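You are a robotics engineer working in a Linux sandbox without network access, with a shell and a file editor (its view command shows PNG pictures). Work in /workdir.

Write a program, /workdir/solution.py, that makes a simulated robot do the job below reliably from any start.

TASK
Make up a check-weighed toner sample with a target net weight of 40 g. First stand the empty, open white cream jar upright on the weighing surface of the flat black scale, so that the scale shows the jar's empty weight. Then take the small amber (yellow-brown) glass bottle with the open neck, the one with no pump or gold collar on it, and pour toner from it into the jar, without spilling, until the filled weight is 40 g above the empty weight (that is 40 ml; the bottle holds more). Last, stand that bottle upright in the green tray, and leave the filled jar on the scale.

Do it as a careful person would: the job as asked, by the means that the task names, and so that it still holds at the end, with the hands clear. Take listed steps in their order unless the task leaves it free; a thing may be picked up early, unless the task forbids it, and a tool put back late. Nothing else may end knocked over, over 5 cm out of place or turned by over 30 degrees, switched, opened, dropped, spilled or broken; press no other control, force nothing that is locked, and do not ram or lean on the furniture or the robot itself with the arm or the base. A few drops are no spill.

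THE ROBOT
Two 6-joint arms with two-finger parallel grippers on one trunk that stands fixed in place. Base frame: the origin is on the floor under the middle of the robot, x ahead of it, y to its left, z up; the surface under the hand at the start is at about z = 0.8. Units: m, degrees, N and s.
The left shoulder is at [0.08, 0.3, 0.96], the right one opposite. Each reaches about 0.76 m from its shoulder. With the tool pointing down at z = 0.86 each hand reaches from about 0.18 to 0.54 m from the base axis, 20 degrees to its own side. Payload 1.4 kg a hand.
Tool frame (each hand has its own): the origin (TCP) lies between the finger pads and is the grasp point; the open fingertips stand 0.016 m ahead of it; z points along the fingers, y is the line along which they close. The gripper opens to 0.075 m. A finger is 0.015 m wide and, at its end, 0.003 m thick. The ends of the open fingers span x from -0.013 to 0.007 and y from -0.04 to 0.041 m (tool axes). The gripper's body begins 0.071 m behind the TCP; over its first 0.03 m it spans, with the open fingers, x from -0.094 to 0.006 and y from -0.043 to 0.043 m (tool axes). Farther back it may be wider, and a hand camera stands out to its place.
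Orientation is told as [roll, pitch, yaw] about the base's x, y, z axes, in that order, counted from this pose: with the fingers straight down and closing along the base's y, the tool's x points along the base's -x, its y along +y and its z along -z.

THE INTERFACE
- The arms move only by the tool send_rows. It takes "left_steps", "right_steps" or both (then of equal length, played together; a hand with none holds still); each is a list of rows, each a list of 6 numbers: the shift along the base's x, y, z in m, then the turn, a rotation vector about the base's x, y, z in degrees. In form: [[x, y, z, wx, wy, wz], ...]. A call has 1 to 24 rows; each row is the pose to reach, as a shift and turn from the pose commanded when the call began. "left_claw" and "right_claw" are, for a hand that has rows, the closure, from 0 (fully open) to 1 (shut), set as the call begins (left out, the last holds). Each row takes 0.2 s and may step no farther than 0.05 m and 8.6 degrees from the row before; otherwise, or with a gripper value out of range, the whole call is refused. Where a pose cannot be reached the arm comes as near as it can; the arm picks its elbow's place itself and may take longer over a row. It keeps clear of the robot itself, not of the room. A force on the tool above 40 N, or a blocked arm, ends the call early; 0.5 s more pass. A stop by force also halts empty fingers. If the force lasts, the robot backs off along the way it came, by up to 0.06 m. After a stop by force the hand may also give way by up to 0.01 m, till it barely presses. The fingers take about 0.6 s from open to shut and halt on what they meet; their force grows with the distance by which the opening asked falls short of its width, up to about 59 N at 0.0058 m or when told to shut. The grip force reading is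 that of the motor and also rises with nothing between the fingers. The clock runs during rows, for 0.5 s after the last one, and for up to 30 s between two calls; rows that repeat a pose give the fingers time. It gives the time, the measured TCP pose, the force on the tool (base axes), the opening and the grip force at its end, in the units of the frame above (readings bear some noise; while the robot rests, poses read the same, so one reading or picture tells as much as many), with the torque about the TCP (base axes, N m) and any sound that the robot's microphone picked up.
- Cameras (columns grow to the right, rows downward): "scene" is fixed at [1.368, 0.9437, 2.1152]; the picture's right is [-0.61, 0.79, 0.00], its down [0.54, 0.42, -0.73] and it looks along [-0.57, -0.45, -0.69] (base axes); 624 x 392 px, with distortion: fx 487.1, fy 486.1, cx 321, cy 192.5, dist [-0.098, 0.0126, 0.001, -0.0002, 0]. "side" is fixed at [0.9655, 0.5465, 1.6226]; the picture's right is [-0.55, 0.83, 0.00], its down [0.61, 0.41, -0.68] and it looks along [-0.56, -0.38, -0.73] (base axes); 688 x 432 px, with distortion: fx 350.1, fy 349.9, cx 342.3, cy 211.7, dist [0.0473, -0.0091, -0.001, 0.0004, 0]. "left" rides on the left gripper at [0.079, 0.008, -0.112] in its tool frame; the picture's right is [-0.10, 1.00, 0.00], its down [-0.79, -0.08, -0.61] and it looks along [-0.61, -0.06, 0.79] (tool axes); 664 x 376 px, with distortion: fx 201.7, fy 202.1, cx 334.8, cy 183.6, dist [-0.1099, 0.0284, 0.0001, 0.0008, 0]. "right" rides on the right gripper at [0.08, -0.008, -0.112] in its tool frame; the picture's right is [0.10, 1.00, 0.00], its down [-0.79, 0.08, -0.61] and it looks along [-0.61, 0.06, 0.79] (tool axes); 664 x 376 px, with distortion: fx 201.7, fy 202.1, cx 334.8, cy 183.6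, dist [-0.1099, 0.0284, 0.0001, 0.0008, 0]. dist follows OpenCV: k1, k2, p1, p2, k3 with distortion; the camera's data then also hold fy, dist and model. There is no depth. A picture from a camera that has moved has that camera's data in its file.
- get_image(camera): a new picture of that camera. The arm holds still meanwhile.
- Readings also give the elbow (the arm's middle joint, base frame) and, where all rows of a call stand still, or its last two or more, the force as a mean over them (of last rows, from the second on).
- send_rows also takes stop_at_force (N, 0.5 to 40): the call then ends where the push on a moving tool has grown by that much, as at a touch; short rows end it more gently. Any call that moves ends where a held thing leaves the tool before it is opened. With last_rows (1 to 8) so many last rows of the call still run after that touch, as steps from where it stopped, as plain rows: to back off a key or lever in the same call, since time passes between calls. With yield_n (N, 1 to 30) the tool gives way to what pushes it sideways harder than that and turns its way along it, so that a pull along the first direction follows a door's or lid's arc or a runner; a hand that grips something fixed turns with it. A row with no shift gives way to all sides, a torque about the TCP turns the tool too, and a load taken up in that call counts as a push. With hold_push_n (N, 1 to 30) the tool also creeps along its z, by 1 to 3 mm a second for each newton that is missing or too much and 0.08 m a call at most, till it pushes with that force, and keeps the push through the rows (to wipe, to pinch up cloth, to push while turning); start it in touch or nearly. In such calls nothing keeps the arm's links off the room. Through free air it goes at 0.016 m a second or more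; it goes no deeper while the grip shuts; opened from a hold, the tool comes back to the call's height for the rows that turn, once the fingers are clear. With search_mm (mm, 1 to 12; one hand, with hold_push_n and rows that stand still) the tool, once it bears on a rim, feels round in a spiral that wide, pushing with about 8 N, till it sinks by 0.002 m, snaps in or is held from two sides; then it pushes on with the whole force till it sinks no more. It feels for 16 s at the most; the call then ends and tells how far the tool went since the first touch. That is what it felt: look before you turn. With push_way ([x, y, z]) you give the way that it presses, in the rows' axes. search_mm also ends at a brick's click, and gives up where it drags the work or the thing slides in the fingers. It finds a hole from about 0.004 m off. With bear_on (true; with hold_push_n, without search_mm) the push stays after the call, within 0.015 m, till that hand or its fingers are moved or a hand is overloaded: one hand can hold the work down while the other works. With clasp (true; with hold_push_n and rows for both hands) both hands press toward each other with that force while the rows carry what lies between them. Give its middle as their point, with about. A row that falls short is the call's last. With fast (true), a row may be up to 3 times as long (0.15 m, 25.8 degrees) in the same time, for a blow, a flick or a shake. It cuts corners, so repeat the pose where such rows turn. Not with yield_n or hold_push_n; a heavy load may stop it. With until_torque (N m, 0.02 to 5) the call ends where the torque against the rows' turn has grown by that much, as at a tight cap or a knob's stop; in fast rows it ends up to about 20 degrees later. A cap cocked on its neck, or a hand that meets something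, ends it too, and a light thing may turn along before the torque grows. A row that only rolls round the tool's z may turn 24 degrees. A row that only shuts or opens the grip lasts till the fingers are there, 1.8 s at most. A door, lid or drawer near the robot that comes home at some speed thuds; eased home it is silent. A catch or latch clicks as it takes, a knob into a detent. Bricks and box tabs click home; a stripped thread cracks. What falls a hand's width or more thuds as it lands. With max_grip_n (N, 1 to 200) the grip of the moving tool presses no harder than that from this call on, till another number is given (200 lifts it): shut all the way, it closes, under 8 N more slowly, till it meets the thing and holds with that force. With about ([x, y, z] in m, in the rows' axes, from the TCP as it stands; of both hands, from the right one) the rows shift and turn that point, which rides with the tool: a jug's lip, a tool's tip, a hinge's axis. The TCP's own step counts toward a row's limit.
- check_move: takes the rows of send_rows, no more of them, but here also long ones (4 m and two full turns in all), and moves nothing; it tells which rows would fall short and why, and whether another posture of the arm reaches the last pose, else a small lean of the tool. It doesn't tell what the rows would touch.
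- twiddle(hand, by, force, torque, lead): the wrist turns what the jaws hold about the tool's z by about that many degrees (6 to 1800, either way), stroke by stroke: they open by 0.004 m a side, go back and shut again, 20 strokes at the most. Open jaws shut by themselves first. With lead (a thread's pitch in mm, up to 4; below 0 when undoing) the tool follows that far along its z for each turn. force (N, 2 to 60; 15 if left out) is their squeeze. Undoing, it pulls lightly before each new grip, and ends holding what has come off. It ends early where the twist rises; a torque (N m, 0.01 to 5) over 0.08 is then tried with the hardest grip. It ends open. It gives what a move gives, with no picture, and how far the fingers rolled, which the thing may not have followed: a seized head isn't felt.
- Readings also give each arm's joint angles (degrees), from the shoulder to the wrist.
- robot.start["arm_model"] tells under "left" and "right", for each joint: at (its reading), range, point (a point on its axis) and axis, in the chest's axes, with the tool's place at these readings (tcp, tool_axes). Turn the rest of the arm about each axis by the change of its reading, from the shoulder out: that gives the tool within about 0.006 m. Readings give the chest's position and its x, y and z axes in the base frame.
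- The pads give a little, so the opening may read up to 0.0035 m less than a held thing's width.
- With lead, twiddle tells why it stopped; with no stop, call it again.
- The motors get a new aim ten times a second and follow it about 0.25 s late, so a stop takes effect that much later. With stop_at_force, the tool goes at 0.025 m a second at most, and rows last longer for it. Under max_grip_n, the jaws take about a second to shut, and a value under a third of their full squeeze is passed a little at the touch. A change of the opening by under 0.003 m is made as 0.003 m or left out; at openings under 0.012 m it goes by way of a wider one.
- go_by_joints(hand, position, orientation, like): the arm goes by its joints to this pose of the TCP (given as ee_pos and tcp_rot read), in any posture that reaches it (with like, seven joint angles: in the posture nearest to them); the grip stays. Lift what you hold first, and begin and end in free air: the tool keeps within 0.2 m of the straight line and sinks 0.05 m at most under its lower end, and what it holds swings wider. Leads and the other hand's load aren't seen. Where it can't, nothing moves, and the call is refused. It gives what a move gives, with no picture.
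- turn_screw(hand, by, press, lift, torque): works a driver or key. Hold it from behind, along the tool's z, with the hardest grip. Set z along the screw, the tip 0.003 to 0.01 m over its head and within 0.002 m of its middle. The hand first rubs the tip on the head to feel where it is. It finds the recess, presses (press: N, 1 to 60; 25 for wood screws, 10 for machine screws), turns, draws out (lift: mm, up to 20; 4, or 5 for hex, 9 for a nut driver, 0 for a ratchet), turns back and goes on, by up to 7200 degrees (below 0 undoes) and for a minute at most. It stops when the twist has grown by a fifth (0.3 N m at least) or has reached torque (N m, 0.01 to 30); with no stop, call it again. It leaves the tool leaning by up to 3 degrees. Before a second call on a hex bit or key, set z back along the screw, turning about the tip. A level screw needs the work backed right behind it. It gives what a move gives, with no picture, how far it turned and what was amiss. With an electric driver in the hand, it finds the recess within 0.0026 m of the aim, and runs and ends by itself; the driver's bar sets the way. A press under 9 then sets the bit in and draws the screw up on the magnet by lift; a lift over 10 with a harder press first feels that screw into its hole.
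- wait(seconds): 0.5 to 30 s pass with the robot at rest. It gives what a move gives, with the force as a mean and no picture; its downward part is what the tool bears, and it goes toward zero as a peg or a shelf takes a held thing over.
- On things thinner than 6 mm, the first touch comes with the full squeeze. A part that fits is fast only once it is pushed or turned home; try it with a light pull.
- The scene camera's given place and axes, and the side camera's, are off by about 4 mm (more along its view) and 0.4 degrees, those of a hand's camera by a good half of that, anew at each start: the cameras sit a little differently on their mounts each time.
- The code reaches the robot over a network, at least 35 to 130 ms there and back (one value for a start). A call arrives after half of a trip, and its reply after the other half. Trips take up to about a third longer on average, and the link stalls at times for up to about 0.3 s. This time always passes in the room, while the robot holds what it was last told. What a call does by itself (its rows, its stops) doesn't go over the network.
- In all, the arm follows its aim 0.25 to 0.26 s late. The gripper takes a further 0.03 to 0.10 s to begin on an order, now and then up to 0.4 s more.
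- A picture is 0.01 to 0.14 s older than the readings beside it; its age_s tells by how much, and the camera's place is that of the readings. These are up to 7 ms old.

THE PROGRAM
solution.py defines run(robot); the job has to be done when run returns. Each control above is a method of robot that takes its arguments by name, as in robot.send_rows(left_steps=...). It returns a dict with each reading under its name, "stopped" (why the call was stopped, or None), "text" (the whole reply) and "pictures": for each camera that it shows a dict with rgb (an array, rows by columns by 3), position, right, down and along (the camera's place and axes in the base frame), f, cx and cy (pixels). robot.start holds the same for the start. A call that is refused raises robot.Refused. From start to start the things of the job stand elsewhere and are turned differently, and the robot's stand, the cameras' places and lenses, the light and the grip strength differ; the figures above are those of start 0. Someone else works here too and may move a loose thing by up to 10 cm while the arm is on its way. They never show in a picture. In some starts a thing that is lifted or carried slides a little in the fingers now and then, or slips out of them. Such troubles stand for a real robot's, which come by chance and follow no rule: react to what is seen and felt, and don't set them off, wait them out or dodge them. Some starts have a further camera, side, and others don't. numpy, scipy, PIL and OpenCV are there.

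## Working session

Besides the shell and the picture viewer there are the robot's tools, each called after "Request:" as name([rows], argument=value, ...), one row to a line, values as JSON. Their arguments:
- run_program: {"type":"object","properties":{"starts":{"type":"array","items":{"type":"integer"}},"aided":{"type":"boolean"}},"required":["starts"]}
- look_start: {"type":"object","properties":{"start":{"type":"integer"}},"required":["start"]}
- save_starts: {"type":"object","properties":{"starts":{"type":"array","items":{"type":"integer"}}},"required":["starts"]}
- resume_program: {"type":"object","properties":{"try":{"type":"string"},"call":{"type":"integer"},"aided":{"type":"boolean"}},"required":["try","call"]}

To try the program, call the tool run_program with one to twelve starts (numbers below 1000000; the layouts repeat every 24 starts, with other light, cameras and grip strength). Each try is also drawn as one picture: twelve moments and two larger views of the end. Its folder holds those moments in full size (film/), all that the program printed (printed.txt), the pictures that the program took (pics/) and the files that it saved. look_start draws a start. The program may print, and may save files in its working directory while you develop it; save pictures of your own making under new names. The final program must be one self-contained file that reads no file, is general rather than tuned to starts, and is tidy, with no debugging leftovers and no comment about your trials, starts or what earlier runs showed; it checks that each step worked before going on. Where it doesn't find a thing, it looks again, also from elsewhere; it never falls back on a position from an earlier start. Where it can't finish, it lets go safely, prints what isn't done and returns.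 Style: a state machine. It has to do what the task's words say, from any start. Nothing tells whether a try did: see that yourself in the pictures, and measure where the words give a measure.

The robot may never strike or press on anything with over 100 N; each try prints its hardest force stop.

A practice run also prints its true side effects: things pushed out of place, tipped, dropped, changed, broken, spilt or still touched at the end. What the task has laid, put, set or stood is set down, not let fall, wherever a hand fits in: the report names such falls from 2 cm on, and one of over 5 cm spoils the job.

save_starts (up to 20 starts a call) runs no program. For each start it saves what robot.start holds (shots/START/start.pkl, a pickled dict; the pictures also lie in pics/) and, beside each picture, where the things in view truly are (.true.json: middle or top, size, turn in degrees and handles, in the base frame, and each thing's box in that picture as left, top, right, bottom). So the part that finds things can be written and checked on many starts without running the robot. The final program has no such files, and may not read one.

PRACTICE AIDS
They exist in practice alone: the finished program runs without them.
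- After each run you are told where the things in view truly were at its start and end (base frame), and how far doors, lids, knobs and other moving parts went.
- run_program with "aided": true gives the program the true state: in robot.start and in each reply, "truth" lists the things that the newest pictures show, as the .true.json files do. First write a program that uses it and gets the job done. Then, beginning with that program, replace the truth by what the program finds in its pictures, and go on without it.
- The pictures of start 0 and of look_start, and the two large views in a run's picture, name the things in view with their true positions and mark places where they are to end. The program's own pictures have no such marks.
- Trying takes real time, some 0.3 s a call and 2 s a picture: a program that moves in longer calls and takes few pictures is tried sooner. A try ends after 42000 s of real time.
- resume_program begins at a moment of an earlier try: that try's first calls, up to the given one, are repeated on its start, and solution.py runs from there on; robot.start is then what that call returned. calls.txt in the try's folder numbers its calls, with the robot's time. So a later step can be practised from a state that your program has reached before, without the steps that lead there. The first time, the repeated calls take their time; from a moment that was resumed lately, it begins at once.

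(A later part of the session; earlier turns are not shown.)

```bash
cd /workdir && cat src/0* src/10_geometry.py src/20_camera.py src/30_things.py
```

```text
import collections
import itertools
import math

import cv2
import numpy as np
from scipy.spatial.distance import cdist
from scipy.spatial.transform import Rotation

HANDS = ("left", "right")
UP = np.array([0.0, 0.0, 1.0])

# ----------------------------------------------------------------------------
# Rotations and arm kinematics (m, degrees; everything takes stacked arrays)
# ----------------------------------------------------------------------------

FINGERS_DOWN = np.diag([-1.0, 1.0, -1.0])
JOINT_MIN = np.array([-148.0, -88.0, 2.0, -88.0, 2.0, -118.0])
JOINT_MAX = np.array([173.0, 118.0, 175.0, 88.0, 178.0, 118.0])
SHOULDER_OFFSET = 0.02
UPPER_ARM = 0.264
FOREARM = np.array([-0.06, 0.0, 0.245])
WRIST_LINK = 0.074
WRIST_TO_TCP = np.array([0.044, 0.0, 0.1663])


def turn(axis, degrees):
    """Rotation about the x (0), y (1) or z (2) axis."""
    angle = np.radians(np.asarray(degrees, float))
    i, j = (axis + 1) % 3, (axis + 2) % 3
    R = np.zeros(angle.shape + (3, 3))
    R[..., axis, axis] = 1.0
    R[..., i, i] = R[..., j, j] = np.cos(angle)
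    R[..., j, i] = np.sin(angle)
    R[..., i, j] = -np.sin(angle)
    return R


def from_rotvec(vector):
    return Rotation.from_rotvec(vector, degrees=True).as_matrix()


def to_rotvec(R):
    return Rotation.from_matrix(R).as_rotvec(degrees=True)


def apply(R, vector):
    return (R @ np.asarray(vector, float)[..., None])[..., 0]


def length(vector):
    return np.linalg.norm(vector, axis=-1)


def unit(vector):
    return vector / (length(vector)[..., None] + 1e-12)


def heading_of(vector):
    return np.degrees(np.arctan2(vector[..., 1], vector[..., 0]))


def toward(heading):
    return turn(2, heading)[..., 0]


def wrap(degrees):
    return (degrees + 180.0) % 360.0 - 180.0


def at_height(point, z):
    point = np.array(point, float)
    point[..., 2] = z
    return point


def leaning(heading, lean):
    """Tool orientation whose fingers lean from straight down toward a heading."""
    return turn(2, heading) @ turn(1, -np.asarray(lean, float)) @ FINGERS_DOWN


def combinations(*axes):
    """Every combination of the axes' values, as one flat array for each axis."""
    return [a.ravel() for a in np.meshgrid(*axes, indexing="ij")]


class Chain:
    """One arm's linkage, with the offsets by which it differs from its readings."""

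    def __init__(self, hand, error=np.zeros(9)):
        self.hand = hand
        self.sign = -1.0 if hand == "left" else 1.0
        self.offsets = error[:6]
        self.base = np.array([0.06, -0.3 * self.sign, 0.96]) + error[6:9]

    def links(self, joints):
        """Shoulder, elbow, forearm end, wrist and TCP, then the tool's orientation."""
        q = np.asarray(joints, float) + self.offsets
        R = turn(2, self.sign * q[..., 0])
        points = [self.base + R[..., 0] * SHOULDER_OFFSET]
        for i, link in ((1, UPPER_ARM * UP), (2, FOREARM), (3, WRIST_LINK * UP)):
            R = R @ turn(1, q[..., i])
            points.append(points[-1] + R @ link)
        R = R @ turn(0, self.sign * (q[..., 4] - 90.0)) @ turn(2, self.sign * q[..., 5])
        points.append(points[-1] + R @ WRIST_TO_TCP)
        return points, R

    def pose(self, joints):
        points, R = self.links(joints)
        return points[-1], R

    def solve(self, position, R):
        """Joint readings for a tool pose, and their slack: degrees to the nearest
        joint limit or half the millimetres to full stretch; below 0 is out of reach."""
        wrist = position - R @ WRIST_TO_TCP - self.base
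        yaw = heading_of(wrist)
        local = turn(2, -yaw) @ R
        swing = np.degrees(np.arcsin(np.clip(-local[..., 1, 2], -1.0, 1.0)))
        roll = np.degrees(np.arctan2(local[..., 1, 0], local[..., 1, 1]))
        pitch = np.arctan2(local[..., 0, 2], local[..., 2, 2])
        pitch = np.where(pitch < -np.pi / 2, pitch + 2 * np.pi, pitch)
        out = length(wrist[..., :2]) - SHOULDER_OFFSET - WRIST_LINK * np.sin(pitch)
        up = wrist[..., 2] - WRIST_LINK * np.cos(pitch)
        span, forearm = np.hypot(out, up), length(FOREARM)
        cosine = (span ** 2 - UPPER_ARM ** 2 - forearm ** 2) / (2 * UPPER_ARM * forearm)
        bend = np.arccos(np.clip(cosine, -1.0, 1.0))
        shoulder = np.arctan2(out, up) - np.arctan2(
            forearm * np.sin(bend), UPPER_ARM + forearm * np.cos(bend))
        elbow = bend - np.arctan2(FOREARM[0], FOREARM[2])
        planar = np.degrees([shoulder, elbow, pitch - shoulder - elbow])
        q = np.stack([self.sign * yaw, *planar, 90.0 + self.sign * swing, self.sign * roll], -1)
        q = q - self.offsets
        slack = np.minimum(q - JOINT_MIN, JOINT_MAX - q).min(-1)
        return q, np.minimum(slack, 500.0 * (UPPER_ARM + forearm - span))


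# ----------------------------------------------------------------------------
# Cameras and outline fitting
# ----------------------------------------------------------------------------

class Picture:
    """A picture with its lens, and the image planes worked out from it."""

    def __init__(self, data):
        self.rgb = np.asarray(data["rgb"], np.float32)
        self.focal = np.array([data["f"], data.get("fy", data["f"])], float)
        self.centre = np.array([data["cx"], data["cy"]], float)
        self.dist = np.asarray(data.get("dist", np.zeros(5)), float)
        self.position = np.asarray(data["position"], float)
        axes = np.stack([data["right"], data["down"], data["along"]], 1)
        self.axes = Rotation.from_matrix(axes).as_matrix()
        self.blockers = np.zeros((0, 4))
        self._planes = {}

    def placed(self, position, axes):
        """The same picture, taken to be made from another camera pose."""
        other = object.__new__(Picture)
        other.__dict__.update(self.__dict__, position=position, axes=axes)
        return other

    def nudged(self, twist):
        return self.placed(self.position + twist[:3], from_rotvec(twist[3:]) @ self.axes)

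    def project(self, points):
        local = (points - self.position) @ self.axes
        depth = np.maximum(local[..., 2], 1e-3)
        x, y = np.clip(local[..., 0] / depth, -4, 4), np.clip(local[..., 1] / depth, -4, 4)
        k1, k2, p1, p2, k3 = self.dist
        r2 = x * x + y * y
        gain = 1 + r2 * (k1 + r2 * (k2 + r2 * k3))
        bent = np.stack([x * gain + 2 * p1 * x * y + p2 * (r2 + 2 * x * x),
                         y * gain + p1 * (r2 + 2 * y * y) + 2 * p2 * x * y], -1)
        return self.centre + self.focal * bent

    def inside(self, pixels, border=2):
        size = np.array(self.rgb.shape[1::-1])
        return ((pixels >= border) & (pixels <= size - 1 - border)).all(-1)

    def shows(self, points, border=2):
        """Whether points lie in the frame with no part of the robot in front of them."""
        ahead = unit(points - self.position) @ self.axes[:, 2] > 0.3
        framed = self.inside(self.project(points), border)
        return ahead & framed & ~hidden(self.position, points, self.blockers)

    def pixel_size(self, point):
        """Metres that one pixel covers at a point."""
        return length(point - self.position) / self.focal[0]

    def plane(self, name, blur=0.7):
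        """'light' is the root of the brightness; 'amber' and 'green' are colour shares
        with the picture's own colour cast taken out, and 'vivid' is any colour."""
        key = (name, round(blur, 1))
        if key not in self._planes:
            if "balanced" not in self._planes:
                self._planes["balanced"] = white_balanced(self.rgb)
            r, g, b = cv2.split(cv2.GaussianBlur(self._planes["balanced"], (0, 0), blur))
            total = (r + g + b) / 3 + 12.0
            if name == "light":
                plane = np.sqrt(total / 128.0)
            elif name == "amber":
                plane = (r - b) / total
            elif name == "green":
                plane = (g - np.maximum(r, b)) / total
            else:
                plane = (np.maximum(np.maximum(r, g), b) - np.minimum(np.minimum(r, g), b)) / total
            self._planes[key] = plane.astype(np.float32)
        return self._planes[key]

    def sample(self, name, pixels, blur=0.7):
        return sample(self.plane(name, blur), pixels)


def hidden(first, second, spheres):
    """Whether one of the spheres lies between a point and each of some other points."""
    offset, ray = spheres[:, :3] - first, second - first
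    ahead = unit(ray) @ offset.T
    hit = ((offset ** 2).sum(1) - ahead ** 2 < spheres[:, 3] ** 2) & (ahead > 0)
    return (hit & (ahead < length(ray)[..., None])).any(-1)


def white_balanced(rgb):
    """Takes out the colour cast, given that most of the room is grey."""
    pixels = rgb[::3, ::3].reshape(-1, 3)
    pixels = pixels[(pixels.min(1) > 35) & (pixels.max(1) < 240)]
    if len(pixels) < 100:
        return rgb
    shares = pixels / pixels.mean(1, keepdims=True)
    cast = np.median(shares, 0)
    for spread in (0.08, 0.05):
        near = length(shares - cast) < spread
        if near.any():
            cast = np.median(shares[near], 0)
    return (rgb / cast).astype(np.float32)


def sample(plane, pixels):
    flat = pixels.reshape(-1, 2).astype(np.float32)
    count = len(flat)
    flat = np.pad(flat, ((0, -count % 1024), (0, 0))).reshape(-1, 1024, 2)
    values = cv2.remap(plane, flat, None, cv2.INTER_LINEAR, borderMode=cv2.BORDER_REPLICATE)
    return values.ravel()[:count].reshape(pixels.shape[:-1])


class Outline:
    """Points on a thing's edges: the edge's tangent there, a direction that points
    out across it, and whether the outside is lighter (1), darker (-1) or either (0)."""

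    def __init__(self, points, tangents, outward, polarity):
        self.points, self.tangents, self.outward = points, tangents, outward
        self.polarity = np.asarray(polarity, float)

    def seen_in(self, picture):
        """The points' pixels and the edges' outward normals in the picture."""
        pixels = picture.project(self.points)
        along = picture.project(self.points + 1e-4 * self.tangents) - pixels
        out = picture.project(self.points + 1e-4 * self.outward) - pixels
        normals = unit(np.stack([along[..., 1], -along[..., 0]], -1))
        return pixels, normals * np.sign((normals * out).sum(-1))[..., None]

    def signed(self, step):
        return np.where(self.polarity == 0, np.abs(step), step * self.polarity)


def edge_steps(picture, name, pixels, normals, blur):
    """How much lighter a plane is just outside the edge points than just inside."""
    reach = 1.3 * blur * normals
    return picture.sample(name, pixels + reach, blur) - picture.sample(name, pixels - reach, blur)


class Fit:
    """Result of fit_outline: the values, how well the edges pin them down (inverse
    covariance), and the share of the visible outline that lies on an edge."""

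    def __init__(self, values, information, support, visible):
        self.values, self.information = values, information
        self.support, self.visible = support, visible


def fit_outline(model, sigma, start=None, search=True, contrast=0.06, planes=("light",)):
    """Fits values, expected at 0 within sigma, so that model(values), a picture and an
    outline, lies on the picture's edges: a random search first, then least squares."""
    sigma = np.asarray(sigma, float)
    count = len(sigma)
    mean = np.zeros(count) if start is None else np.asarray(start) / sigma

    def linearised(at):
        picture, outline = model(at * sigma)
        pixels, normals = outline.seen_in(picture)
        moved = [model((at + 1e-3 * e) * sigma) for e in np.eye(count)]
        jacobian = np.stack([(p.project(o.points) - pixels) * 1e3 for p, o in moved], -1)
        return picture, outline, pixels, normals, jacobian, picture.shows(outline.points)

    def response(picture, outline, pixels, normals, blur):
        steps = [edge_steps(picture, name, pixels, normals, blur) for name in planes]
        return sum(outline.signed(step) for step in steps)

    if search:
        random, spread = np.random.default_rng(0), np.eye(count)
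        for blur in (4.0, 3.0, 3.0, 2.0, 2.0, 1.4, 1.4):
            picture, outline, pixels, normals, jacobian, visible = linearised(mean)
            trials = random.multivariate_normal(np.zeros(count), spread, 1200)
            moved = pixels + np.einsum("nij,tj->tni", jacobian, trials)
            evidence = np.tanh(response(picture, outline, moved, normals, blur) / (2 * contrast))
            score = (evidence * (visible & picture.inside(moved))).sum(1)
            best = trials[np.argsort(score - 0.5 * ((mean + trials) ** 2).sum(1))[-60:]]
            mean, spread = mean + best.mean(0), 1.3 * np.atleast_2d(np.cov(best.T))
    for reach in (5.0, 3.0, 2.0, 2.0):
        picture, outline, pixels, normals, jacobian, visible = linearised(mean)
        offsets = np.arange(-reach, reach + 0.1, 0.5)
        probes = pixels + offsets[:, None, None] * normals
        profile = response(picture, outline, probes, normals, 0.7).T
        peak = profile.max(1)
        near = np.abs(offsets - offsets[profile.argmax(1), None]) < 1.6
        crest = np.clip(profile - 0.6 * peak[:, None], 0, None) * near
        found = crest @ offsets / (crest.sum(1) + 1e-9)
        trust = visible * np.clip(peak / contrast, 0, 1)
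        rows, step = np.einsum("nij,ni->nj", jacobian, normals), np.zeros(count)
        for _ in range(6):
            weight = trust / (1 + ((found - rows @ step) / (0.35 * reach)) ** 2)
            information = rows.T @ (rows * weight[:, None])
            step = np.linalg.solve(information + np.eye(count), rows.T @ (weight * found) - mean)
        mean = mean + step
    support = (weight > 0.4).sum() / max(visible.sum(), 1)
    return Fit(mean * sigma, information / np.outer(sigma, sigma), support, visible.mean())


# ----------------------------------------------------------------------------
# The shapes of the things of the job
# ----------------------------------------------------------------------------

TABLE = 0.8


def rounded_rectangle(width, depth, radius, spacing):
    """Points round a rectangle with rounded corners, and their outward normals."""
    points, normals = [], []
    for quarter, (across, along) in enumerate([(width, depth), (depth, width)] * 2):
        R = turn(2, 90 * quarter)
        count = round((along - 2 * radius) / spacing)
        for share in (np.arange(count) + 0.5) / count - 0.5:
            points.append(R @ [across / 2, (along - 2 * radius) * share, 0])
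            normals.append(R[:, 0])
        for way in toward([15, 45, 75]) if radius > spacing / 2 else []:
            points.append(R @ ([across / 2 - radius, along / 2 - radius, 0] + radius * way))
            normals.append(R @ way)
    return np.array(points), np.array(normals)


def ring_of_spheres(radius, z, size):
    """Spheres (x, y, z, radius) that fill out a round body's edge at one height."""
    return [(*((radius - size) * way + z * UP), size) for way in toward(np.arange(0, 360, 45))]


def block_distance(points, size, corner, top, wall=None):
    """Distance from an upright block with rounded corners, or from its wall alone."""
    flat = np.abs(points[..., :2]) - (np.asarray(size) / 2 - corner)
    side = length(np.maximum(flat, 0)) + np.minimum(flat.max(-1), 0) - corner
    if wall is not None:
        side = np.abs(side + wall / 2) - wall / 2
    return prism_distance(side, points[..., 2] - top)


def prism_distance(side, above):
    outside = np.hypot(np.maximum(side, 0), np.maximum(above, 0))
    return outside + np.minimum(np.maximum(side, above), 0)


class Thing:
    """Where a thing is, or a stack of places where it may be: its foot's middle and its axes."""

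    PLANES = ("light",)

    def __init__(self, foot, axes=np.eye(3)):
        self.foot, self.axes = np.asarray(foot, float), axes

    def at(self, local):
        return self.foot + apply(self.axes, local)

    def local(self, point):
        return (point - self.foot) @ self.axes

    def slid(self, dx, dy, dz=0.0, yaw=0.0):
        return type(self)(self.foot + [dx, dy, dz], turn(2, yaw) @ self.axes)

    def seen_from(self, position, R):
        """The thing in the frame of a tool at this pose."""
        return type(self)((self.foot - position) @ R, R.T @ self.axes)

    def carried_by(self, position, R):
        """The thing, given in the tool's frame, when the tool is at this pose."""
        return type(self)(position + R @ self.foot, R @ self.axes)

    def tool_for(self, foot, axes):
        """The tool's pose that brings the thing, given in the tool's frame, to a place."""
        R = axes @ self.axes.T
        return foot - R @ self.foot, R

    @property
    def tilt(self):
        return np.degrees(np.arccos(np.clip(self.axes[..., 2, 2], -1.0, 1.0)))

    def outline(self, eye):
        points, tangents, outward, polarity = self.edges(self.local(eye))
        return Outline(self.at(points), tangents @ self.axes.T, outward @ self.axes.T, polarity)


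class Stand(Thing):
    """The robot's own plate, mast and shoulders."""

    def distance(self, points):
        shoulders = np.abs(points - [0.06, 0.0, 0.0]) - [0.0, 0.3, 0.0]
        return np.minimum.reduce([
            block_distance(points - [0.04, 0.0, 0.0], [0.25, 0.87], 0.0, 0.865),
            block_distance(points - [-0.05, 0.0, 0.0], 0.08, 0.04, 2.0),
            block_distance(shoulders, 0.13, 0.065, 1.01)])


class Display(Thing):
    SIZE = np.array([0.061, 0.025])
    FRAME = rounded_rectangle(*SIZE, 0.001, 0.004)
    TEXT = rounded_rectangle(0.044, 0.016, 0.001, 0.008)[0]

    def edges(self, eye):
        points, outward = self.FRAME
        return points, np.cross(UP, outward), outward, -np.ones(len(points))


class Scale(Thing):
    """Its x runs along the display's text, its y from the display to the pan."""

    NAME = "scale"
    SIZE, HEIGHT = np.array([0.17, 0.22]), 0.018
    PAN, PAN_SIZE = np.array([0.0, 0.018, HEIGHT]), np.array([0.146, 0.14])
    DISPLAY = np.array([0.0, -0.086, 0.0184])
    RIM = rounded_rectangle(0.1685, 0.2187, 0.02, 0.008)

    @property
    def display(self):
        return Display(self.at(self.DISPLAY), self.axes)

    def edges(self, eye):
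        rim, out = self.RIM
        far = ((eye - rim) * out).sum(1) < 0
        points = np.r_[rim[far] + 0.0166 * UP, Display.FRAME[0] + self.DISPLAY]
        outward = np.r_[out[far], Display.FRAME[1]]
        polarity = np.where(np.arange(len(points)) < far.sum(), 1, -1)
        return points, np.cross(UP, outward), outward, polarity

    def distance(self, points):
        return block_distance(self.local(points), self.SIZE, 0.02, self.HEIGHT + 0.003)

    def spots(self):
        """The pan's middle, or a little nearer to the robot where that is far away, and its cost."""
        middle = self.at(self.PAN)
        nearer = -np.clip(length(middle[:2]) - 0.52, 0.0, 0.035) * toward(heading_of(middle))
        return self.at([self.PAN + np.clip(nearer @ self.axes, -0.025, 0.025)]), np.zeros(1)

    def carries(self, jar):
        off = np.abs(self.local(jar.foot) - self.PAN)
        return off[2] < 0.005 and (off[:2] < self.PAN_SIZE / 2 - 0.025).all()


class Tray(Thing):
    NAME, PLANES = "tray", ("green",)
    SIZE, HEIGHT, FLOOR = np.array([0.24, 0.18]), 0.035, 0.004
    RIM = rounded_rectangle(*SIZE, 0.016, 0.012)
    BOTTOM = rounded_rectangle(*(SIZE - 0.012), 0.016, 0.012)

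    def edges(self, eye):
        (rim, rim_out), (bottom, bottom_out) = self.RIM, self.BOTTOM
        far = ((eye - rim) * rim_out).sum(1) < 0.15 * eye[2]
        near = ((eye - bottom) * bottom_out).sum(1) > 0.25 * eye[2]
        points = np.r_[rim[far] + (self.HEIGHT - 0.001) * UP, bottom[near] + 0.001 * UP]
        outward = np.r_[rim_out[far], bottom_out[near]]
        return points, np.cross(UP, outward), outward, -np.ones(len(points))

    def distance(self, points):
        return block_distance(self.local(points), self.SIZE, 0.016, self.HEIGHT, wall=0.008)

    def spots(self):
        """Places on the floor, well inside the wall, and their costs."""
        u, v = combinations(np.linspace(-1, 1, 11), np.linspace(-1, 1, 7))
        spots = np.stack([0.075 * u, 0.045 * v, np.full(len(u), self.FLOOR)], 1)
        return self.at(spots), 0.3 * np.maximum(u ** 4, v ** 4) + 0.02 * (u ** 2 + v ** 2)

    def carries(self, bottle):
        return (np.abs(self.local(bottle.foot))[:2] < self.SIZE / 2 - 0.02).all()


class Vessel(Thing):
    """A round thing. SIDES are stretches of its wall (radius and height of both ends, number
    of points); ARCS are half circles (radius, height, 1 on the eye's side or -1 beyond,
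    polarity, number of points)."""

    def edges(self, eye):
        facing, reach = heading_of(eye), max(length(eye[:2]), 1e-3)
        parts = []
        for r0, z0, r1, z1, count in self.SIDES:
            share = ((np.arange(count) + 0.5) / count)[:, None]
            grazing = (r0 + (r1 - r0) / (z1 - z0) * (eye[2] - z0)) / reach
            for side in (-1, 1) if abs(grazing) < 0.8 else ():
                way = toward(np.full(count, facing + side * math.degrees(math.acos(grazing))))
                along = (r1 - r0) * way + (z1 - z0) * UP
                parts.append((r0 * way + z0 * UP + share * along, unit(along), way, np.zeros(count)))
        for radius, z, side, polarity, count in self.ARCS:
            flip = 1.0 if eye[2] > z else -1.0
            way = side * flip * toward(facing + np.linspace(-60, 60, count))
            outward = way + (UP if z > self.HEIGHT / 2 else -UP) * (polarity == 0)
            parts.append((radius * way + z * UP, np.cross(UP, way), outward, np.full(count, polarity)))
        return [np.concatenate(column) for column in zip(*parts)]

    def distance(self, points):
        points = self.local(points)
        off_axis = length(points[..., :2])
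        return np.min([prism_distance(off_axis - r, points[..., 2] - z) for r, z in self.STEPS], 0)


class Jar(Vessel):
    NAME = "jar"
    RADIUS, HEIGHT = 0.034, 0.056
    GRIP_HEIGHT, GRIP_FORCE = 0.032, 25
    STEPS = [(RADIUS, 0.041), (0.03, HEIGHT)]
    SIDES = [(RADIUS, 0.004, RADIUS, 0.038, 6)]
    ARCS = [(0.033, 0.0015, 1, 0, 9), (0.03, HEIGHT, -1, 0, 9), (0.0265, HEIGHT, 1, 1, 9)]
    SPHERES = np.array(ring_of_spheres(0.035, 0.01, 0.012) + ring_of_spheres(0.034, 0.04, 0.016))


class Bottle(Vessel):
    NAME, PLANES = "bottle", ("light", "amber")
    RADIUS, HEIGHT, MOUTH = 0.022, 0.088, 0.008
    GRIP_HEIGHT, GRIP_FORCE = 0.045, 40
    STEPS = [(RADIUS, 0.061), (0.016, 0.068), (0.01, HEIGHT)]
    SIDES = [(RADIUS, 0.004, RADIUS, 0.058, 8), (RADIUS, 0.058, 0.0095, 0.072, 4),
             (0.0095, 0.073, 0.0095, HEIGHT, 4)]
    ARCS = [(0.021, 0.001, 1, 0, 7), (0.009, HEIGHT, -1, 0, 5)]
    SPHERES = np.array(ring_of_spheres(0.023, 0.005, 0.006) + ring_of_spheres(RADIUS, 0.055, 0.008)
                       + [(0, 0, z, 0.022) for z in (0.022, 0.035, 0.048)] + [(0, 0, 0.08, 0.012)])

cat: 'src/0*': No such file or directory
```

```bash
cd /workdir && cat src/35_display.py src/40_arm.py src/50_planning.py src/60_finding.py
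```

```text
# ----------------------------------------------------------------------------
# Reading the scale's display
# ----------------------------------------------------------------------------

DOT = 0.0005
GLYPH_WIDTH, GLYPH_HEIGHT, BASELINE, SPACE = 23, 40, 32, 14
# Each glyph as one stroke of a broad pen, in dots from the left end of its baseline.
GLYPHS = {
    "0": "10,27 6,25 4,22 3,14 4,6 6,2 10,1 13,2 16,3 18,7 18,21 16,25 13,26 10,27",
    "1": "4,23 12,27 11,2 4,1 20,2",
    "2": "3,23 6,26 13,27 17,25 18,21 17,16 7,8 3,1 19,2",
    "3": "3,23 7,26 14,27 17,24 18,18 10,14 16,12 19,8 18,3 12,1 5,2 3,5",
    "4": "15,1 16,26 13,26 1,10 2,7 21,7",
    "5": "18,26 5,27 3,15 12,16 16,15 19,11 18,5 15,2 8,1 2,4",
    "6": "18,24 15,26 9,26 5,24 3,18 4,5 7,2 15,1 19,6 18,13 14,15 11,15 3,13",
    "7": "3,26 19,26 13,16 10,10 8,1",
    "8": "8,14 3,19 3,24 9,27 14,26 18,23 16,18 13,14 7,15 2,9 3,3 8,1 15,1 18,5 18,10 13,14",
    "9": "4,4 7,2 13,2 17,4 19,10 18,23 15,26 7,27 3,22 4,15 8,12 11,12 18,15",
    "g": "18,20 19,-1 16,-7 11,-8 3,-6 11,-8 16,-7 19,-1 18,7 15,2 7,2 3,4 2,14 5,19 11,20 19,16",
}


def drawn(glyph, blur):
    stroke = np.array([point.split(",") for point in GLYPHS[glyph].split()], int)
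    ink = np.zeros((4 * GLYPH_HEIGHT, 4 * GLYPH_WIDTH), np.uint8)
    cv2.polylines(ink, [np.int32(4 * (stroke * [1, -1] + [0, BASELINE]))], False, 1, 20)
    ink = cv2.resize(ink.astype(np.float32), None, fx=0.25, fy=0.25, interpolation=cv2.INTER_AREA)
    return -cv2.GaussianBlur(ink, (0, 0), blur[0], sigmaY=blur[1], borderType=cv2.BORDER_CONSTANT)


def read_display(picture, scale):
    """The grams that the display shows, or None where the picture leaves any doubt."""
    display, eye = scale.display, picture.position
    if picture.pixel_size(display.foot) > 0.0018 or not picture.shows(display.at(display.TEXT)).all():
        return None
    fit = fit_outline(lambda shift: (picture, display.slid(*shift).outline(eye)), [0.004, 0.004])
    x, y = np.meshgrid(np.arange(-80, 80) + 0.5, np.arange(30, -30, -1) - 0.5)
    pixels = picture.project(display.slid(*fit.values).at(np.stack([x, y, 0 * x], -1) * DOT))
    face = cv2.remap(picture.rgb.mean(2), pixels.astype(np.float32), None, cv2.INTER_CUBIC)
    blur = [0.65 / length(np.diff(pixels, axis=axis)).mean() for axis in (1, 0)]
    match = {glyph: cv2.matchTemplate(face, drawn(glyph, blur), cv2.TM_CCOEFF_NORMED) for glyph in GLYPHS}

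    # The text is centred, so the place of its unit tells how many digits there are.
    row, column = np.unravel_index(match["g"][3:13, 82:115].argmax(), (10, 33)) + np.array([3, 82])
    count = (column - 75.3) / (GLYPH_WIDTH / 2)
    note = [round(fit.support, 2), round(float(count), 2), round(float(match['g'][row, column]), 2)]; read_display.note = note  #DEV
    if match["g"][row, column] < 0.7 or abs(count - round(count)) > 0.33:
        return None
    text = ""
    for left in column - SPACE - GLYPH_WIDTH * np.arange(round(count), 0, -1):
        errors = [1 - match[digit][row - 2:row + 3, left - 2:left + 3].max() for digit in "0123456789"]
        best, second = np.sort(errors)[:2]
        note.append((int(np.argmin(errors)), round(float(best), 2), round(float(second / best), 1)))  #DEV
        if best > 0.2 or second < 1.35 * best:
            return None
        text += str(np.argmin(errors))
    return int(text)


# ----------------------------------------------------------------------------
# The arms: readings, self-calibration and moves
# ----------------------------------------------------------------------------

OPEN = 0.075
USUAL_LEAD = np.array([0.0, 0.0, 0.005, 0.0, 0.0, 0.0])
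# Spread of the joint offsets, the shoulder's shift, and the camera's shift and turn.
ERROR_SPREAD = np.array([1, 0.6, 0.6, 3, 3, 3, 0.015, 0.015, 0.01] + [0.002] * 3 + [0.25] * 3)
VIEW_SPREAD = np.array([0.001] * 3 + [0.25] * 3)
# A finger as rows of spheres: tool z, their places along tool x, and the finger's thickness.
FINGER = [(0.012, (0.002, -0.006), 0.006), (0.0, (0.002, -0.008, -0.016), 0.008),
          (-0.015, (0.0, -0.015, -0.028), 0.012), (-0.03, (-0.002, -0.022, -0.042), 0.017),
          (-0.045, (-0.005, -0.03, -0.056), 0.024), (-0.058, (-0.006, -0.044, -0.082), 0.025)]


class Trouble(Exception):
    """A step of the job has not worked."""


class Blocked(Trouble):
    """An arm has no clear route to where it should go, and has not moved."""


def twist_between(first, second):
    return np.concatenate([second[0] - first[0], to_rotvec(second[1] @ first[1].T)], -1)


def gripper_spheres(gap, sign):
    """Fingers, body, motor, stalk and camera, as (x, y, z, radius) in the tool's frame."""
    fingers = [(x, side * (gap + thickness) / 2, z, thickness / 2)
               for z, places, thickness in FINGER for x in places for side in (-1, 1)]
    body = [(x, y, -0.082, 0.019) for x in (-0.012, -0.044, -0.076) for y in (-0.026, 0, 0.026)]
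    motor = [(-0.044, 0.0, z, 0.036) for z in (-0.105, -0.135)]
    camera = [(x, -0.008 * sign, -0.12, r) for x, r in ((0.02, 0.015), (0.05, 0.012), (0.086, 0.019))]
    return np.array(fingers + body + motor + camera)


class Arm:
    def __init__(self, robot, reading, hand):
        self.robot, self.reading, self.hand = robot, reading, hand
        self.nominal = Chain(hand)
        self.aim, self.goal, self.lead = self.read_pose, self.joints, np.zeros(6)
        self.grip = None
        self.tried = []
        self.forget()
        picture, (position, R) = self.snap(), self.read_pose
        self.mount = (picture.position - position) @ R, R.T @ picture.axes

    # Where it is

    @property
    def read_pose(self):
        R = Rotation.from_euler("xyz", self.reading[f"{self.hand}_tcp_rot"], degrees=True)
        return np.array(self.reading[f"{self.hand}_ee_pos"]), R.as_matrix() @ FINGERS_DOWN

    @property
    def joints(self):
        return self.nominal.solve(*self.read_pose)[0]

    @property
    def pose(self):
        return self.chain.pose(self.joints)

    @property
    def gap(self):
        return self.reading[f"{self.hand}_finger_gap"]

    @property
    def held(self):
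        return self.grip.carried_by(*self.pose)

    def spheres(self, joints, grip=None):
        """Spheres that cover the arm's links (the first seven), what it holds, and the gripper."""
        (shoulder, elbow, forearm, wrist, tcp), R = self.chain.links(joints)
        links = [(shoulder + elbow) / 2, *np.linspace(elbow, forearm, 5), wrist]
        tool = gripper_spheres(2 * grip.RADIUS if grip else OPEN, self.chain.sign)
        if grip:
            tool = np.r_[np.c_[grip.at(grip.SPHERES[:, :3]), grip.SPHERES[:, 3]], tool]
        centres = np.concatenate(
            [np.stack(links, -2), tcp[..., None, :] + tool[:, :3] @ R.swapaxes(-1, -2)], -2)
        radii = np.r_[0.05, 0.06, 0.05, 0.045, 0.04, 0.045, 0.055, tool[:, 3]]
        return np.concatenate([centres, np.ones_like(centres[..., :1]) * radii[:, None]], -1)

    # The camera, and what its views of the scale tell about the arm

    def snap(self):
        return Picture(self.robot.get_image(camera=self.hand)["pictures"][self.hand])

    def forget(self):
        self.sightings, self.misfit = [], 0.0
        self.error, self.covariance = np.zeros(15), np.diag(ERROR_SPREAD ** 2)
        self.chain = self.nominal

    def camera_pose(self, joints, error=None):
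        error = self.error if error is None else error
        position, R = Chain(self.hand, error).pose(joints)
        place, axes = self.mount
        return position + R @ (place + error[9:12]), R @ from_rotvec(error[12:]) @ axes

    def camera_jacobian(self, joints):
        pose, steps = self.camera_pose(joints), ERROR_SPREAD * 1e-3
        moved = [self.camera_pose(joints, self.error + step) for step in np.diag(steps)]
        return np.stack([twist_between(pose, other) for other in moved], 1) / steps

    def sight(self, picture, scale):
        """Refines the arm's error from a picture of the scale; tells whether it was seen."""
        jacobian = self.camera_jacobian(self.joints)
        sigma = np.sqrt(np.diag(jacobian @ self.covariance @ jacobian.T)) + 2 * VIEW_SPREAD
        outline = scale.outline(picture.position)
        fit = fit_outline(lambda twist: (picture.nudged(twist), outline), sigma)
        log('  sight', self.hand, round(fit.support, 2), round(fit.visible, 2), fit.values * ([1e3] * 3 + [1] * 3))  #DEV
        if fit.support < 0.65 or fit.visible < 0.6:
            return False
        seen = picture.nudged(fit.values)
        scatter = np.linalg.inv(fit.information + np.diag(0.01 / sigma ** 2))
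        weight = np.linalg.inv(scatter + np.diag(VIEW_SPREAD ** 2))
        self.sightings.append((self.joints, (seen.position, seen.axes), weight))
        for _ in range(4):
            self.refine_error()
        log('  error', round(self.misfit, 1), (self.error * ([1] * 6 + [1e3] * 6 + [1] * 3)).round(1))  #DEV
        return True

    def refine_error(self):
        information, pull = np.diag(ERROR_SPREAD ** -2), -self.error / ERROR_SPREAD ** 2
        self.misfit = 0.0
        for joints, pose, weight in self.sightings:
            miss = twist_between(self.camera_pose(joints), pose)
            jacobian = self.camera_jacobian(joints)
            information += jacobian.T @ weight @ jacobian
            pull += jacobian.T @ weight @ miss
            self.misfit = max(self.misfit, miss @ weight @ miss)
        self.covariance = np.linalg.inv(information)
        self.error = self.error + self.covariance @ pull
        self.chain = Chain(self.hand, self.error)

    # Moves. The arm is meant to be at `goal`; it is commanded to `aim`, which lies beyond
    # the goal by `lead`, to make up for sag and friction.

    @property
    def miss(self):
        return twist_between(self.read_pose, self.nominal.pose(self.goal))

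    def paced(self, waypoints, pace):
        """Joints for each row through the waypoints, easing in and out; pace 1 is the longest rows."""
        corners = np.vstack([self.goal, waypoints])
        path = np.vstack([np.linspace(a, b, 30) for a, b in zip(corners, corners[1:])])
        position, R = self.nominal.pose(path)
        steps = np.maximum(length(np.diff(position, axis=0)) / 0.035,
                           length(to_rotvec(R[1:] @ R[:-1].swapaxes(1, 2))) / 7.0)
        progress = np.r_[0.0, np.cumsum(steps / pace + 1e-9)]
        count = np.arange(math.ceil(min(progress[-1] + 2, 2 * progress[-1])))
        speed = np.minimum(np.minimum(count, count[::-1]) + 1, 3)
        marks = np.cumsum(speed) / speed.sum() * progress[-1]
        return np.stack([np.interp(marks, progress, q) for q in path.T], 1)

    def can_follow(self, waypoints):
        """Asks the robot whether its own limits let it through the waypoints."""
        path = self.paced(waypoints, 1.0)
        path = path[::-math.ceil(len(path) / 24)][::-1]
        rows = twist_between(self.aim, self.nominal.pose(path))
        try:
            reply = self.robot.check_move(**{f"{self.hand}_steps": rows.tolist()})
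        except self.robot.Refused:
            log('  CHECK refused')  #DEV
            return False
        if any("fall short" in key for key in reply): log('  CHECK', reply['text'][:200], np.round(waypoints[-1]))  #DEV
        return not any("fall short" in key for key in reply)

    def follow(self, waypoints, pace=1.0, lead=None):
        path = self.paced(waypoints, pace)
        limit = np.array([0.025] * 3 + [3.0] * 3)
        lead = self.lead if lead is None else np.clip(lead, -limit, limit)
        change = lead - self.lead
        change /= max(1.0, length(change[:3]) / 0.012 / len(path), length(change[3:]) / 1.2 / len(path))
        leads = np.linspace(self.lead, self.lead + change, len(path) + 1)[1:]
        position, R = self.nominal.pose(path)
        self.goal, self.lead = path[-1], leads[-1]
        self.send(position + leads[:, :3], from_rotvec(leads[:, 3:]) @ R)

    def reach(self, position, R, pace):
        """Goes straight to a pose close by."""
        joints, slack = self.chain.solve(position, R)
        if slack < 0.2:
            raise Trouble(f"the {self.hand} arm cannot reach that far")
        self.follow([joints], pace)

    def send(self, position, R, **options):
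        for first in range(0, len(position), 24):
            part = position[first:first + 24], R[first:first + 24]
            rows = twist_between(self.aim, part)
            reply = self.robot.send_rows(**{f"{self.hand}_steps": rows.tolist()}, **options)
            self.reading.update(reply)
            self.aim = part[0][-1], part[1][-1]
            log(f"   {self.hand[0]} t={reply['t']} n={len(rows)} p={self.pose[0]} miss={(self.miss * ([1e3] * 3 + [1] * 3)).round(1)} lead={(self.lead[:3] * 1e3).round(0)} gap={self.gap}", reply['stopped'] or '', *[v for k, v in reply.items() if 'reach' in k or 'sound' in k or 'heard' in k])  #DEV
            if reply["stopped"] or any("out of reach" in key for key in reply):
                self.aim, self.goal, self.lead = self.read_pose, self.joints, np.zeros(6)
                self.check_grip()
                raise Trouble(f"the {self.hand} arm was stopped on its way")
            self.check_grip()

    def settle(self, tolerance=0.002, tries=3):
        """Leads the aim past the goal by as much as the arm stays short of it."""
        for _ in range(tries):
            if length(self.miss[:3]) < tolerance and length(self.miss[3:]) < 600 * tolerance:
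                break
            self.follow([self.goal], lead=self.lead + self.miss)

    def work_fingers(self, closure, **options):
        self.send(*[np.array([part] * 2) for part in self.aim], **{f"{self.hand}_claw": closure}, **options)

    def check_grip(self):
        if self.grip and self.gap < 2 * self.grip.RADIUS - 0.012:
            name, self.grip = self.grip.NAME, None
            raise Trouble(f"the {name} slipped out of the {self.hand} hand")

    def let_go(self):
        self.grip = None
        for _ in range(3):
            if self.gap < OPEN - 0.001:
                self.work_fingers(0.0)


# ----------------------------------------------------------------------------
# Planning: many candidate postures are tried on a model of the room
# ----------------------------------------------------------------------------

CELL = 0.005
MAP_X, MAP_Y = np.arange(0.15, 1.0, CELL), np.arange(-0.75, 0.75, CELL)
MAP = np.stack([*np.meshgrid(MAP_X, MAP_Y, indexing="ij"), np.full((len(MAP_X), len(MAP_Y)), TABLE)], -1)
CLUTTER_TOP = TABLE + 0.105
HOVER = 0.012
POUR_TILTS = np.array([58.0, 66.0, 74.0, 82.0, 90.0, 97.0, 104.0])


class Room:
    """What an arm has to keep clear of: known things, spheres (the other arm), and
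    clutter, given as each map cell's distance from the nearest unknown thing."""

    def __init__(self, things, clutter, spheres=np.zeros((0, 4))):
        self.things, self.clutter, self.spheres = things, clutter, spheres

    def clearance(self, spheres):
        """Least distance of an arm's spheres from known things, and from clutter."""
        centres, radii = spheres[..., :3], spheres[..., 3]
        free = np.min([centres[..., 2] - TABLE] + [thing.distance(centres) for thing in self.things], 0)
        gaps = [free - radii, (Stand(np.zeros(3)).distance(centres) - radii)[..., 5:] - 0.01,
                length(centres[..., :6, :] - centres[..., -1:, :]) - radii[..., :6] - 0.02]
        if len(self.spheres):
            bulky = radii.reshape(-1, radii.shape[-1])[0] > 0.005
            own, other = centres[..., bulky, :].reshape(-1, 3), self.spheres
            apart = (cdist(own, other[:, :3]) - other[:, 3]).min(1).reshape(radii[..., bulky].shape)
            gaps.append(apart - radii[..., bulky] - 0.035)
        cells = (centres[..., 1::-1] - [MAP_Y[0], MAP_X[0]]) / CELL
        clutter = prism_distance(sample(self.clutter, cells), centres[..., 2] - CLUTTER_TOP) - radii
        return np.concatenate(gaps, -1).min(-1), clutter.min(-1)


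def shortfall(value, least, ample):
    """A cost that is 0 from `ample` up, grows to 1 at `least` and is infinite below it."""
    return np.where(value < least, np.inf, np.clip((ample - value) / (ample - least), 0, 1) ** 2)


class Plan:
    """The cheapest of some candidate paths, given as tool poses (steps x candidates)."""

    def __init__(self, arm, room, position, R, cost=0.0, grip=None, least=0.002, ample=0.02):
        joints, slack = arm.chain.solve(position, R)
        cost = cost + shortfall(slack.min(0), 1.0, 12.0)
        for tried in arm.tried:
            cost = cost + 2.0 * np.exp(-(length(joints[0] - tried) / 25.0) ** 2)
        self.arm, self.cost = arm, np.inf
        order = np.argsort(cost)
        for batch in np.array_split(order, math.ceil(len(order) / 40)):
            if cost[batch[0]] >= self.cost:
                break
            known, clutter = [c.min(0) for c in room.clearance(arm.spheres(joints[:, batch], grip))]
            total = cost[batch] + shortfall(known, least, ample) + np.maximum(ample - clutter, 0) / 0.02
            if total.min() < self.cost:
                self.cost, self.index = total.min(), batch[total.argmin()]
                self.joints = joints[:, self.index]
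                self.note = (round(slack[:, self.index].min()), round(known[total.argmin()] * 1e3), round(clutter[total.argmin()] * 1e3))  #DEV

    def needed_for(self, purpose):
        if self.cost == np.inf:
            raise Trouble(f"the {self.arm.hand} arm has no safe way to {purpose}")
        log('  plan', purpose, self.arm.hand, round(self.cost, 2), self.note, self.joints[0].round(0))  #DEV
        return self


def ideal_grip(kind, lean):
    """A vessel in the tool's frame, its x being the way that the fingers lean."""
    return kind(np.zeros(3)).seen_from(kind.GRIP_HEIGHT * UP, leaning(0.0, lean))


def plan_pick(arm, room, thing, lean):
    """A straight way in along the fingers; the plan also tells their heading."""
    swing = np.arange(-120.0, 121.0, 6.0)
    heading = heading_of(thing.foot - arm.chain.base) + swing
    R = leaning(heading, lean)
    back = np.array([0.1, 0.065, 0.03, 0.0, 0.02])[:, None, None]
    rise = np.array([0.015, 0.0, 0.0, 0.0, 0.04])[:, None, None]
    position = thing.foot + (thing.GRIP_HEIGHT + rise) * UP - back * R[..., 2]
    plan = Plan(arm, room, position, R, 0.5 * (swing / 90.0) ** 2, ample=0.015)
    if plan.cost < np.inf:
        plan.heading = heading[plan.index]
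    return plan


def plan_put(arm, room, grip, spots, cost):
    """A way down to one of the spots; at long reach it starts a little tipped."""
    spot, swing, tip = combinations(np.arange(len(spots)), np.arange(-90.0, 91.0, 10.0), [0.0, 8.0, 16.0])
    heading = heading_of(spots[spot] - arm.chain.base) + swing
    share = np.array([1.0, 0.7, 0.4, 0.0, 0.0])[:, None]
    height = np.array([0.055, 0.042, 0.03, HOVER, 0.0])[:, None, None]
    poses = grip.tool_for(spots[spot] + height * UP, turn(2, heading) @ turn(1, -tip * share))
    above_floor = type(grip)(grip.at(0.015 * UP), grip.axes)
    cost = cost[spot] + 0.5 * (swing / 90.0) ** 2 + tip / 100.0
    plan = Plan(arm, room, *poses, cost, above_floor, 0.005, 0.015)
    if plan.cost < np.inf:
        plan.spot, plan.heading = spots[spot[plan.index]], heading[plan.index]
    return plan


def plan_rise(arm, room, height):
    """A straight way up; where the reach is short it also draws the hand back or tips it."""
    position, R = arm.chain.pose(arm.goal)
    backward = unit(np.cross(UP, R[:, 1]))
    back, tip = combinations([0.0, 0.25, 0.5, 0.8, 1.2], [0.0, 8.0, 16.0])
    share = np.array([0.4, 0.7, 1.0])[:, None]
    position = position + share[..., None] * height * (UP + back[:, None] * backward)
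    return Plan(arm, room, position, R @ turn(1, -tip * share), 0.1 * back + tip / 100.0, arm.grip, -0.04, 0.01)


def pouring_pose(grip, jar, way, tilt, rise=0.0):
    """The tool's pose that tilts the bottle with its lip over the jar and its shoulder just
    clear of the rim. The way is the heading of the pour, its change with each degree of tilt,
    the bottle's roll about its own axis, and the room that the lower finger needs then."""
    heading, drift, roll, lift = way
    tipped = turn(2, heading + drift * (tilt - 85.0)) @ turn(1, tilt)
    over_rim = np.interp(tilt, [58.0, 74.0, 90.0, 104.0], [0.045, 0.03, 0.021, 0.017]) + lift + rise
    lip = jar.foot + (jar.HEIGHT + over_rim)[..., None] * UP
    return grip.tool_for(lip - tipped @ [Bottle.MOUTH, 0.0, Bottle.HEIGHT], tipped @ turn(2, roll))


def plan_pour(arm, room, grip, jar):
    ways = combinations(np.arange(0.0, 360.0, 4.0), [-0.5, 0.0, 0.5],
                        np.arange(-50.0, 51.0, 10.0), [0.0, 0.007, 0.014])
    tilts, rise = np.r_[POUR_TILTS[0], POUR_TILTS][:, None], np.eye(len(POUR_TILTS) + 1, 1) * 0.015
    cost = 0.5 * ways[1] ** 2 + 0.6 * (ways[2] / 40.0) ** 2 + ways[3] / 0.015
    plan = Plan(arm, room, *pouring_pose(grip, jar, ways, tilts, rise), cost, grip, 0.002, 0.007)
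    if plan.cost < np.inf:
        plan.way = [values[plan.index] for values in ways]
    return plan


def plan_view(arm, room, target, distance, elevation, used=(), judge=None):
    """A posture whose camera sees the target past the fingers, from about this distance and
    elevation, and not from the directions already used; judge(joints) may add a cost."""
    swing, lean, spin, aside, stretch = combinations(
        np.arange(-75.0, 76.0, 15.0), np.arange(-10.0, 51.0, 10.0), np.arange(-60.0, 61.0, 30.0),
        [-30.0, -15.0, 0.0, 15.0, 30.0], [1.0, 1.15, 1.3, 1.5, 1.75])
    R = leaning(heading_of(target - arm.chain.base) + swing, lean) @ turn(2, spin)
    ray = unit(np.stack([np.tan(np.radians(aside)), np.full(len(aside), -0.45), np.ones(len(aside))], 1))
    ray = apply(R @ arm.mount[1], ray)
    camera = target - distance * stretch[:, None] * ray
    cost = 1.5 * (stretch - 1) + 0.3 * (aside / 30.0) ** 2 + 0.1 * (swing ** 2 + spin ** 2) / 60.0 ** 2
    cost += ((np.degrees(np.arcsin(-ray[:, 2])) - elevation) / 40.0) ** 2
    for direction in used:
        cost += 1.5 * np.exp(-(length(ray - direction) / 0.4) ** 2)
    for corner in target + 0.028 * toward([45, 135, 225, 315]):
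        cost[hidden(corner, camera, room.spheres)] += 1.0
    position = camera - R @ arm.mount[0]
    if judge:
        cost += judge(arm.chain.solve(position, R)[0])
    return Plan(arm, room, position[None], R[None], cost, arm.grip, 0.02, 0.035)


def routes(arm, room, goal):
    """Waypoints to the goal, best first: straight in the joints, or raised on the way."""
    random, count = np.random.default_rng(len(arm.tried)), 160
    start = arm.goal
    shares = np.stack([random.uniform(0.0, 0.4, count), random.uniform(0.6, 1.0, count)], 1)
    size = np.linspace(0.0, 1.0, count)[:, None] ** 0.8
    shoulder, elbow = random.uniform(-40, 0, (count, 2)) * size, random.uniform(-30, 20, (count, 2)) * size
    detour = random.normal(0.0, 10.0, (count, 2, 6)) * size[..., None]
    detour[..., 1:4] = np.stack([shoulder, elbow, -(shoulder + elbow) * random.uniform(0, 1, (count, 2))], -1)
    vias = np.clip(start + shares[..., None] * (goal - start) + detour,
                   np.minimum.reduce([JOINT_MIN + [4, 4, 25, 4, 4, 4], start, goal]),
                   np.maximum.reduce([JOINT_MAX - 4, start, goal]))
    ends = arm.chain.pose(np.array([start, goal]))
    end_room = room.clearance(arm.spheres(np.array([start, goal]), arm.grip))
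    steepest = max(35.0, arm.grip.carried_by(*ends).tilt.max() + 1.0) if arm.grip else None
    passable = []
    for batch in np.split(vias, [1, 10, 30, 60, 110]):
        corners = [np.broadcast_to(start, batch[:, 0].shape), batch[:, 0], batch[:, 1], goal]
        path = np.concatenate([np.linspace(a, b, n) for a, b, n in zip(corners, corners[1:], (8, 14, 8))])
        position, R = arm.chain.pose(path)
        lack = np.zeros(len(batch))
        for free, at_ends, weight in zip(room.clearance(arm.spheres(path, arm.grip)), end_room, (1.0, 0.6)):
            wanted = (at_ends + 0.15 * length(position[..., None, :] - ends[0])).min(-1)
            lack = np.maximum(lack, weight * (np.minimum(wanted, 0.03) - free).max(0))
        if arm.grip:
            lack[arm.grip.carried_by(position, R).tilt.max(0) > steepest] = np.inf
        for via, missing in zip(batch, lack):
            if missing < 0.003:
                yield [*via, goal]
            elif missing < 0.012:
                passable.append((missing, [*via, goal]))
    for _, waypoints in sorted(passable, key=lambda entry: entry[0]):
        log('  route lacks', _)  #DEV
        yield waypoints


# ----------------------------------------------------------------------------
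# Finding things in pictures
# ----------------------------------------------------------------------------

def refit(picture, thing, spread=0.007):
    """The thing moved onto its edges in a picture, or None where it is not seen there."""
    def model(values):
        return picture, thing.slid(*values).outline(picture.position)

    fit = fit_outline(model, [spread, spread, 0.003, 200 * spread], planes=thing.PLANES)
    log('  refit', thing.NAME, round(fit.support, 2), round(fit.visible, 2), (fit.values * [1e3, 1e3, 1e3, 1]).round(1))  #DEV
    return thing.slid(*fit.values) if fit.visible > 0.35 and fit.support > 0.6 else None
```

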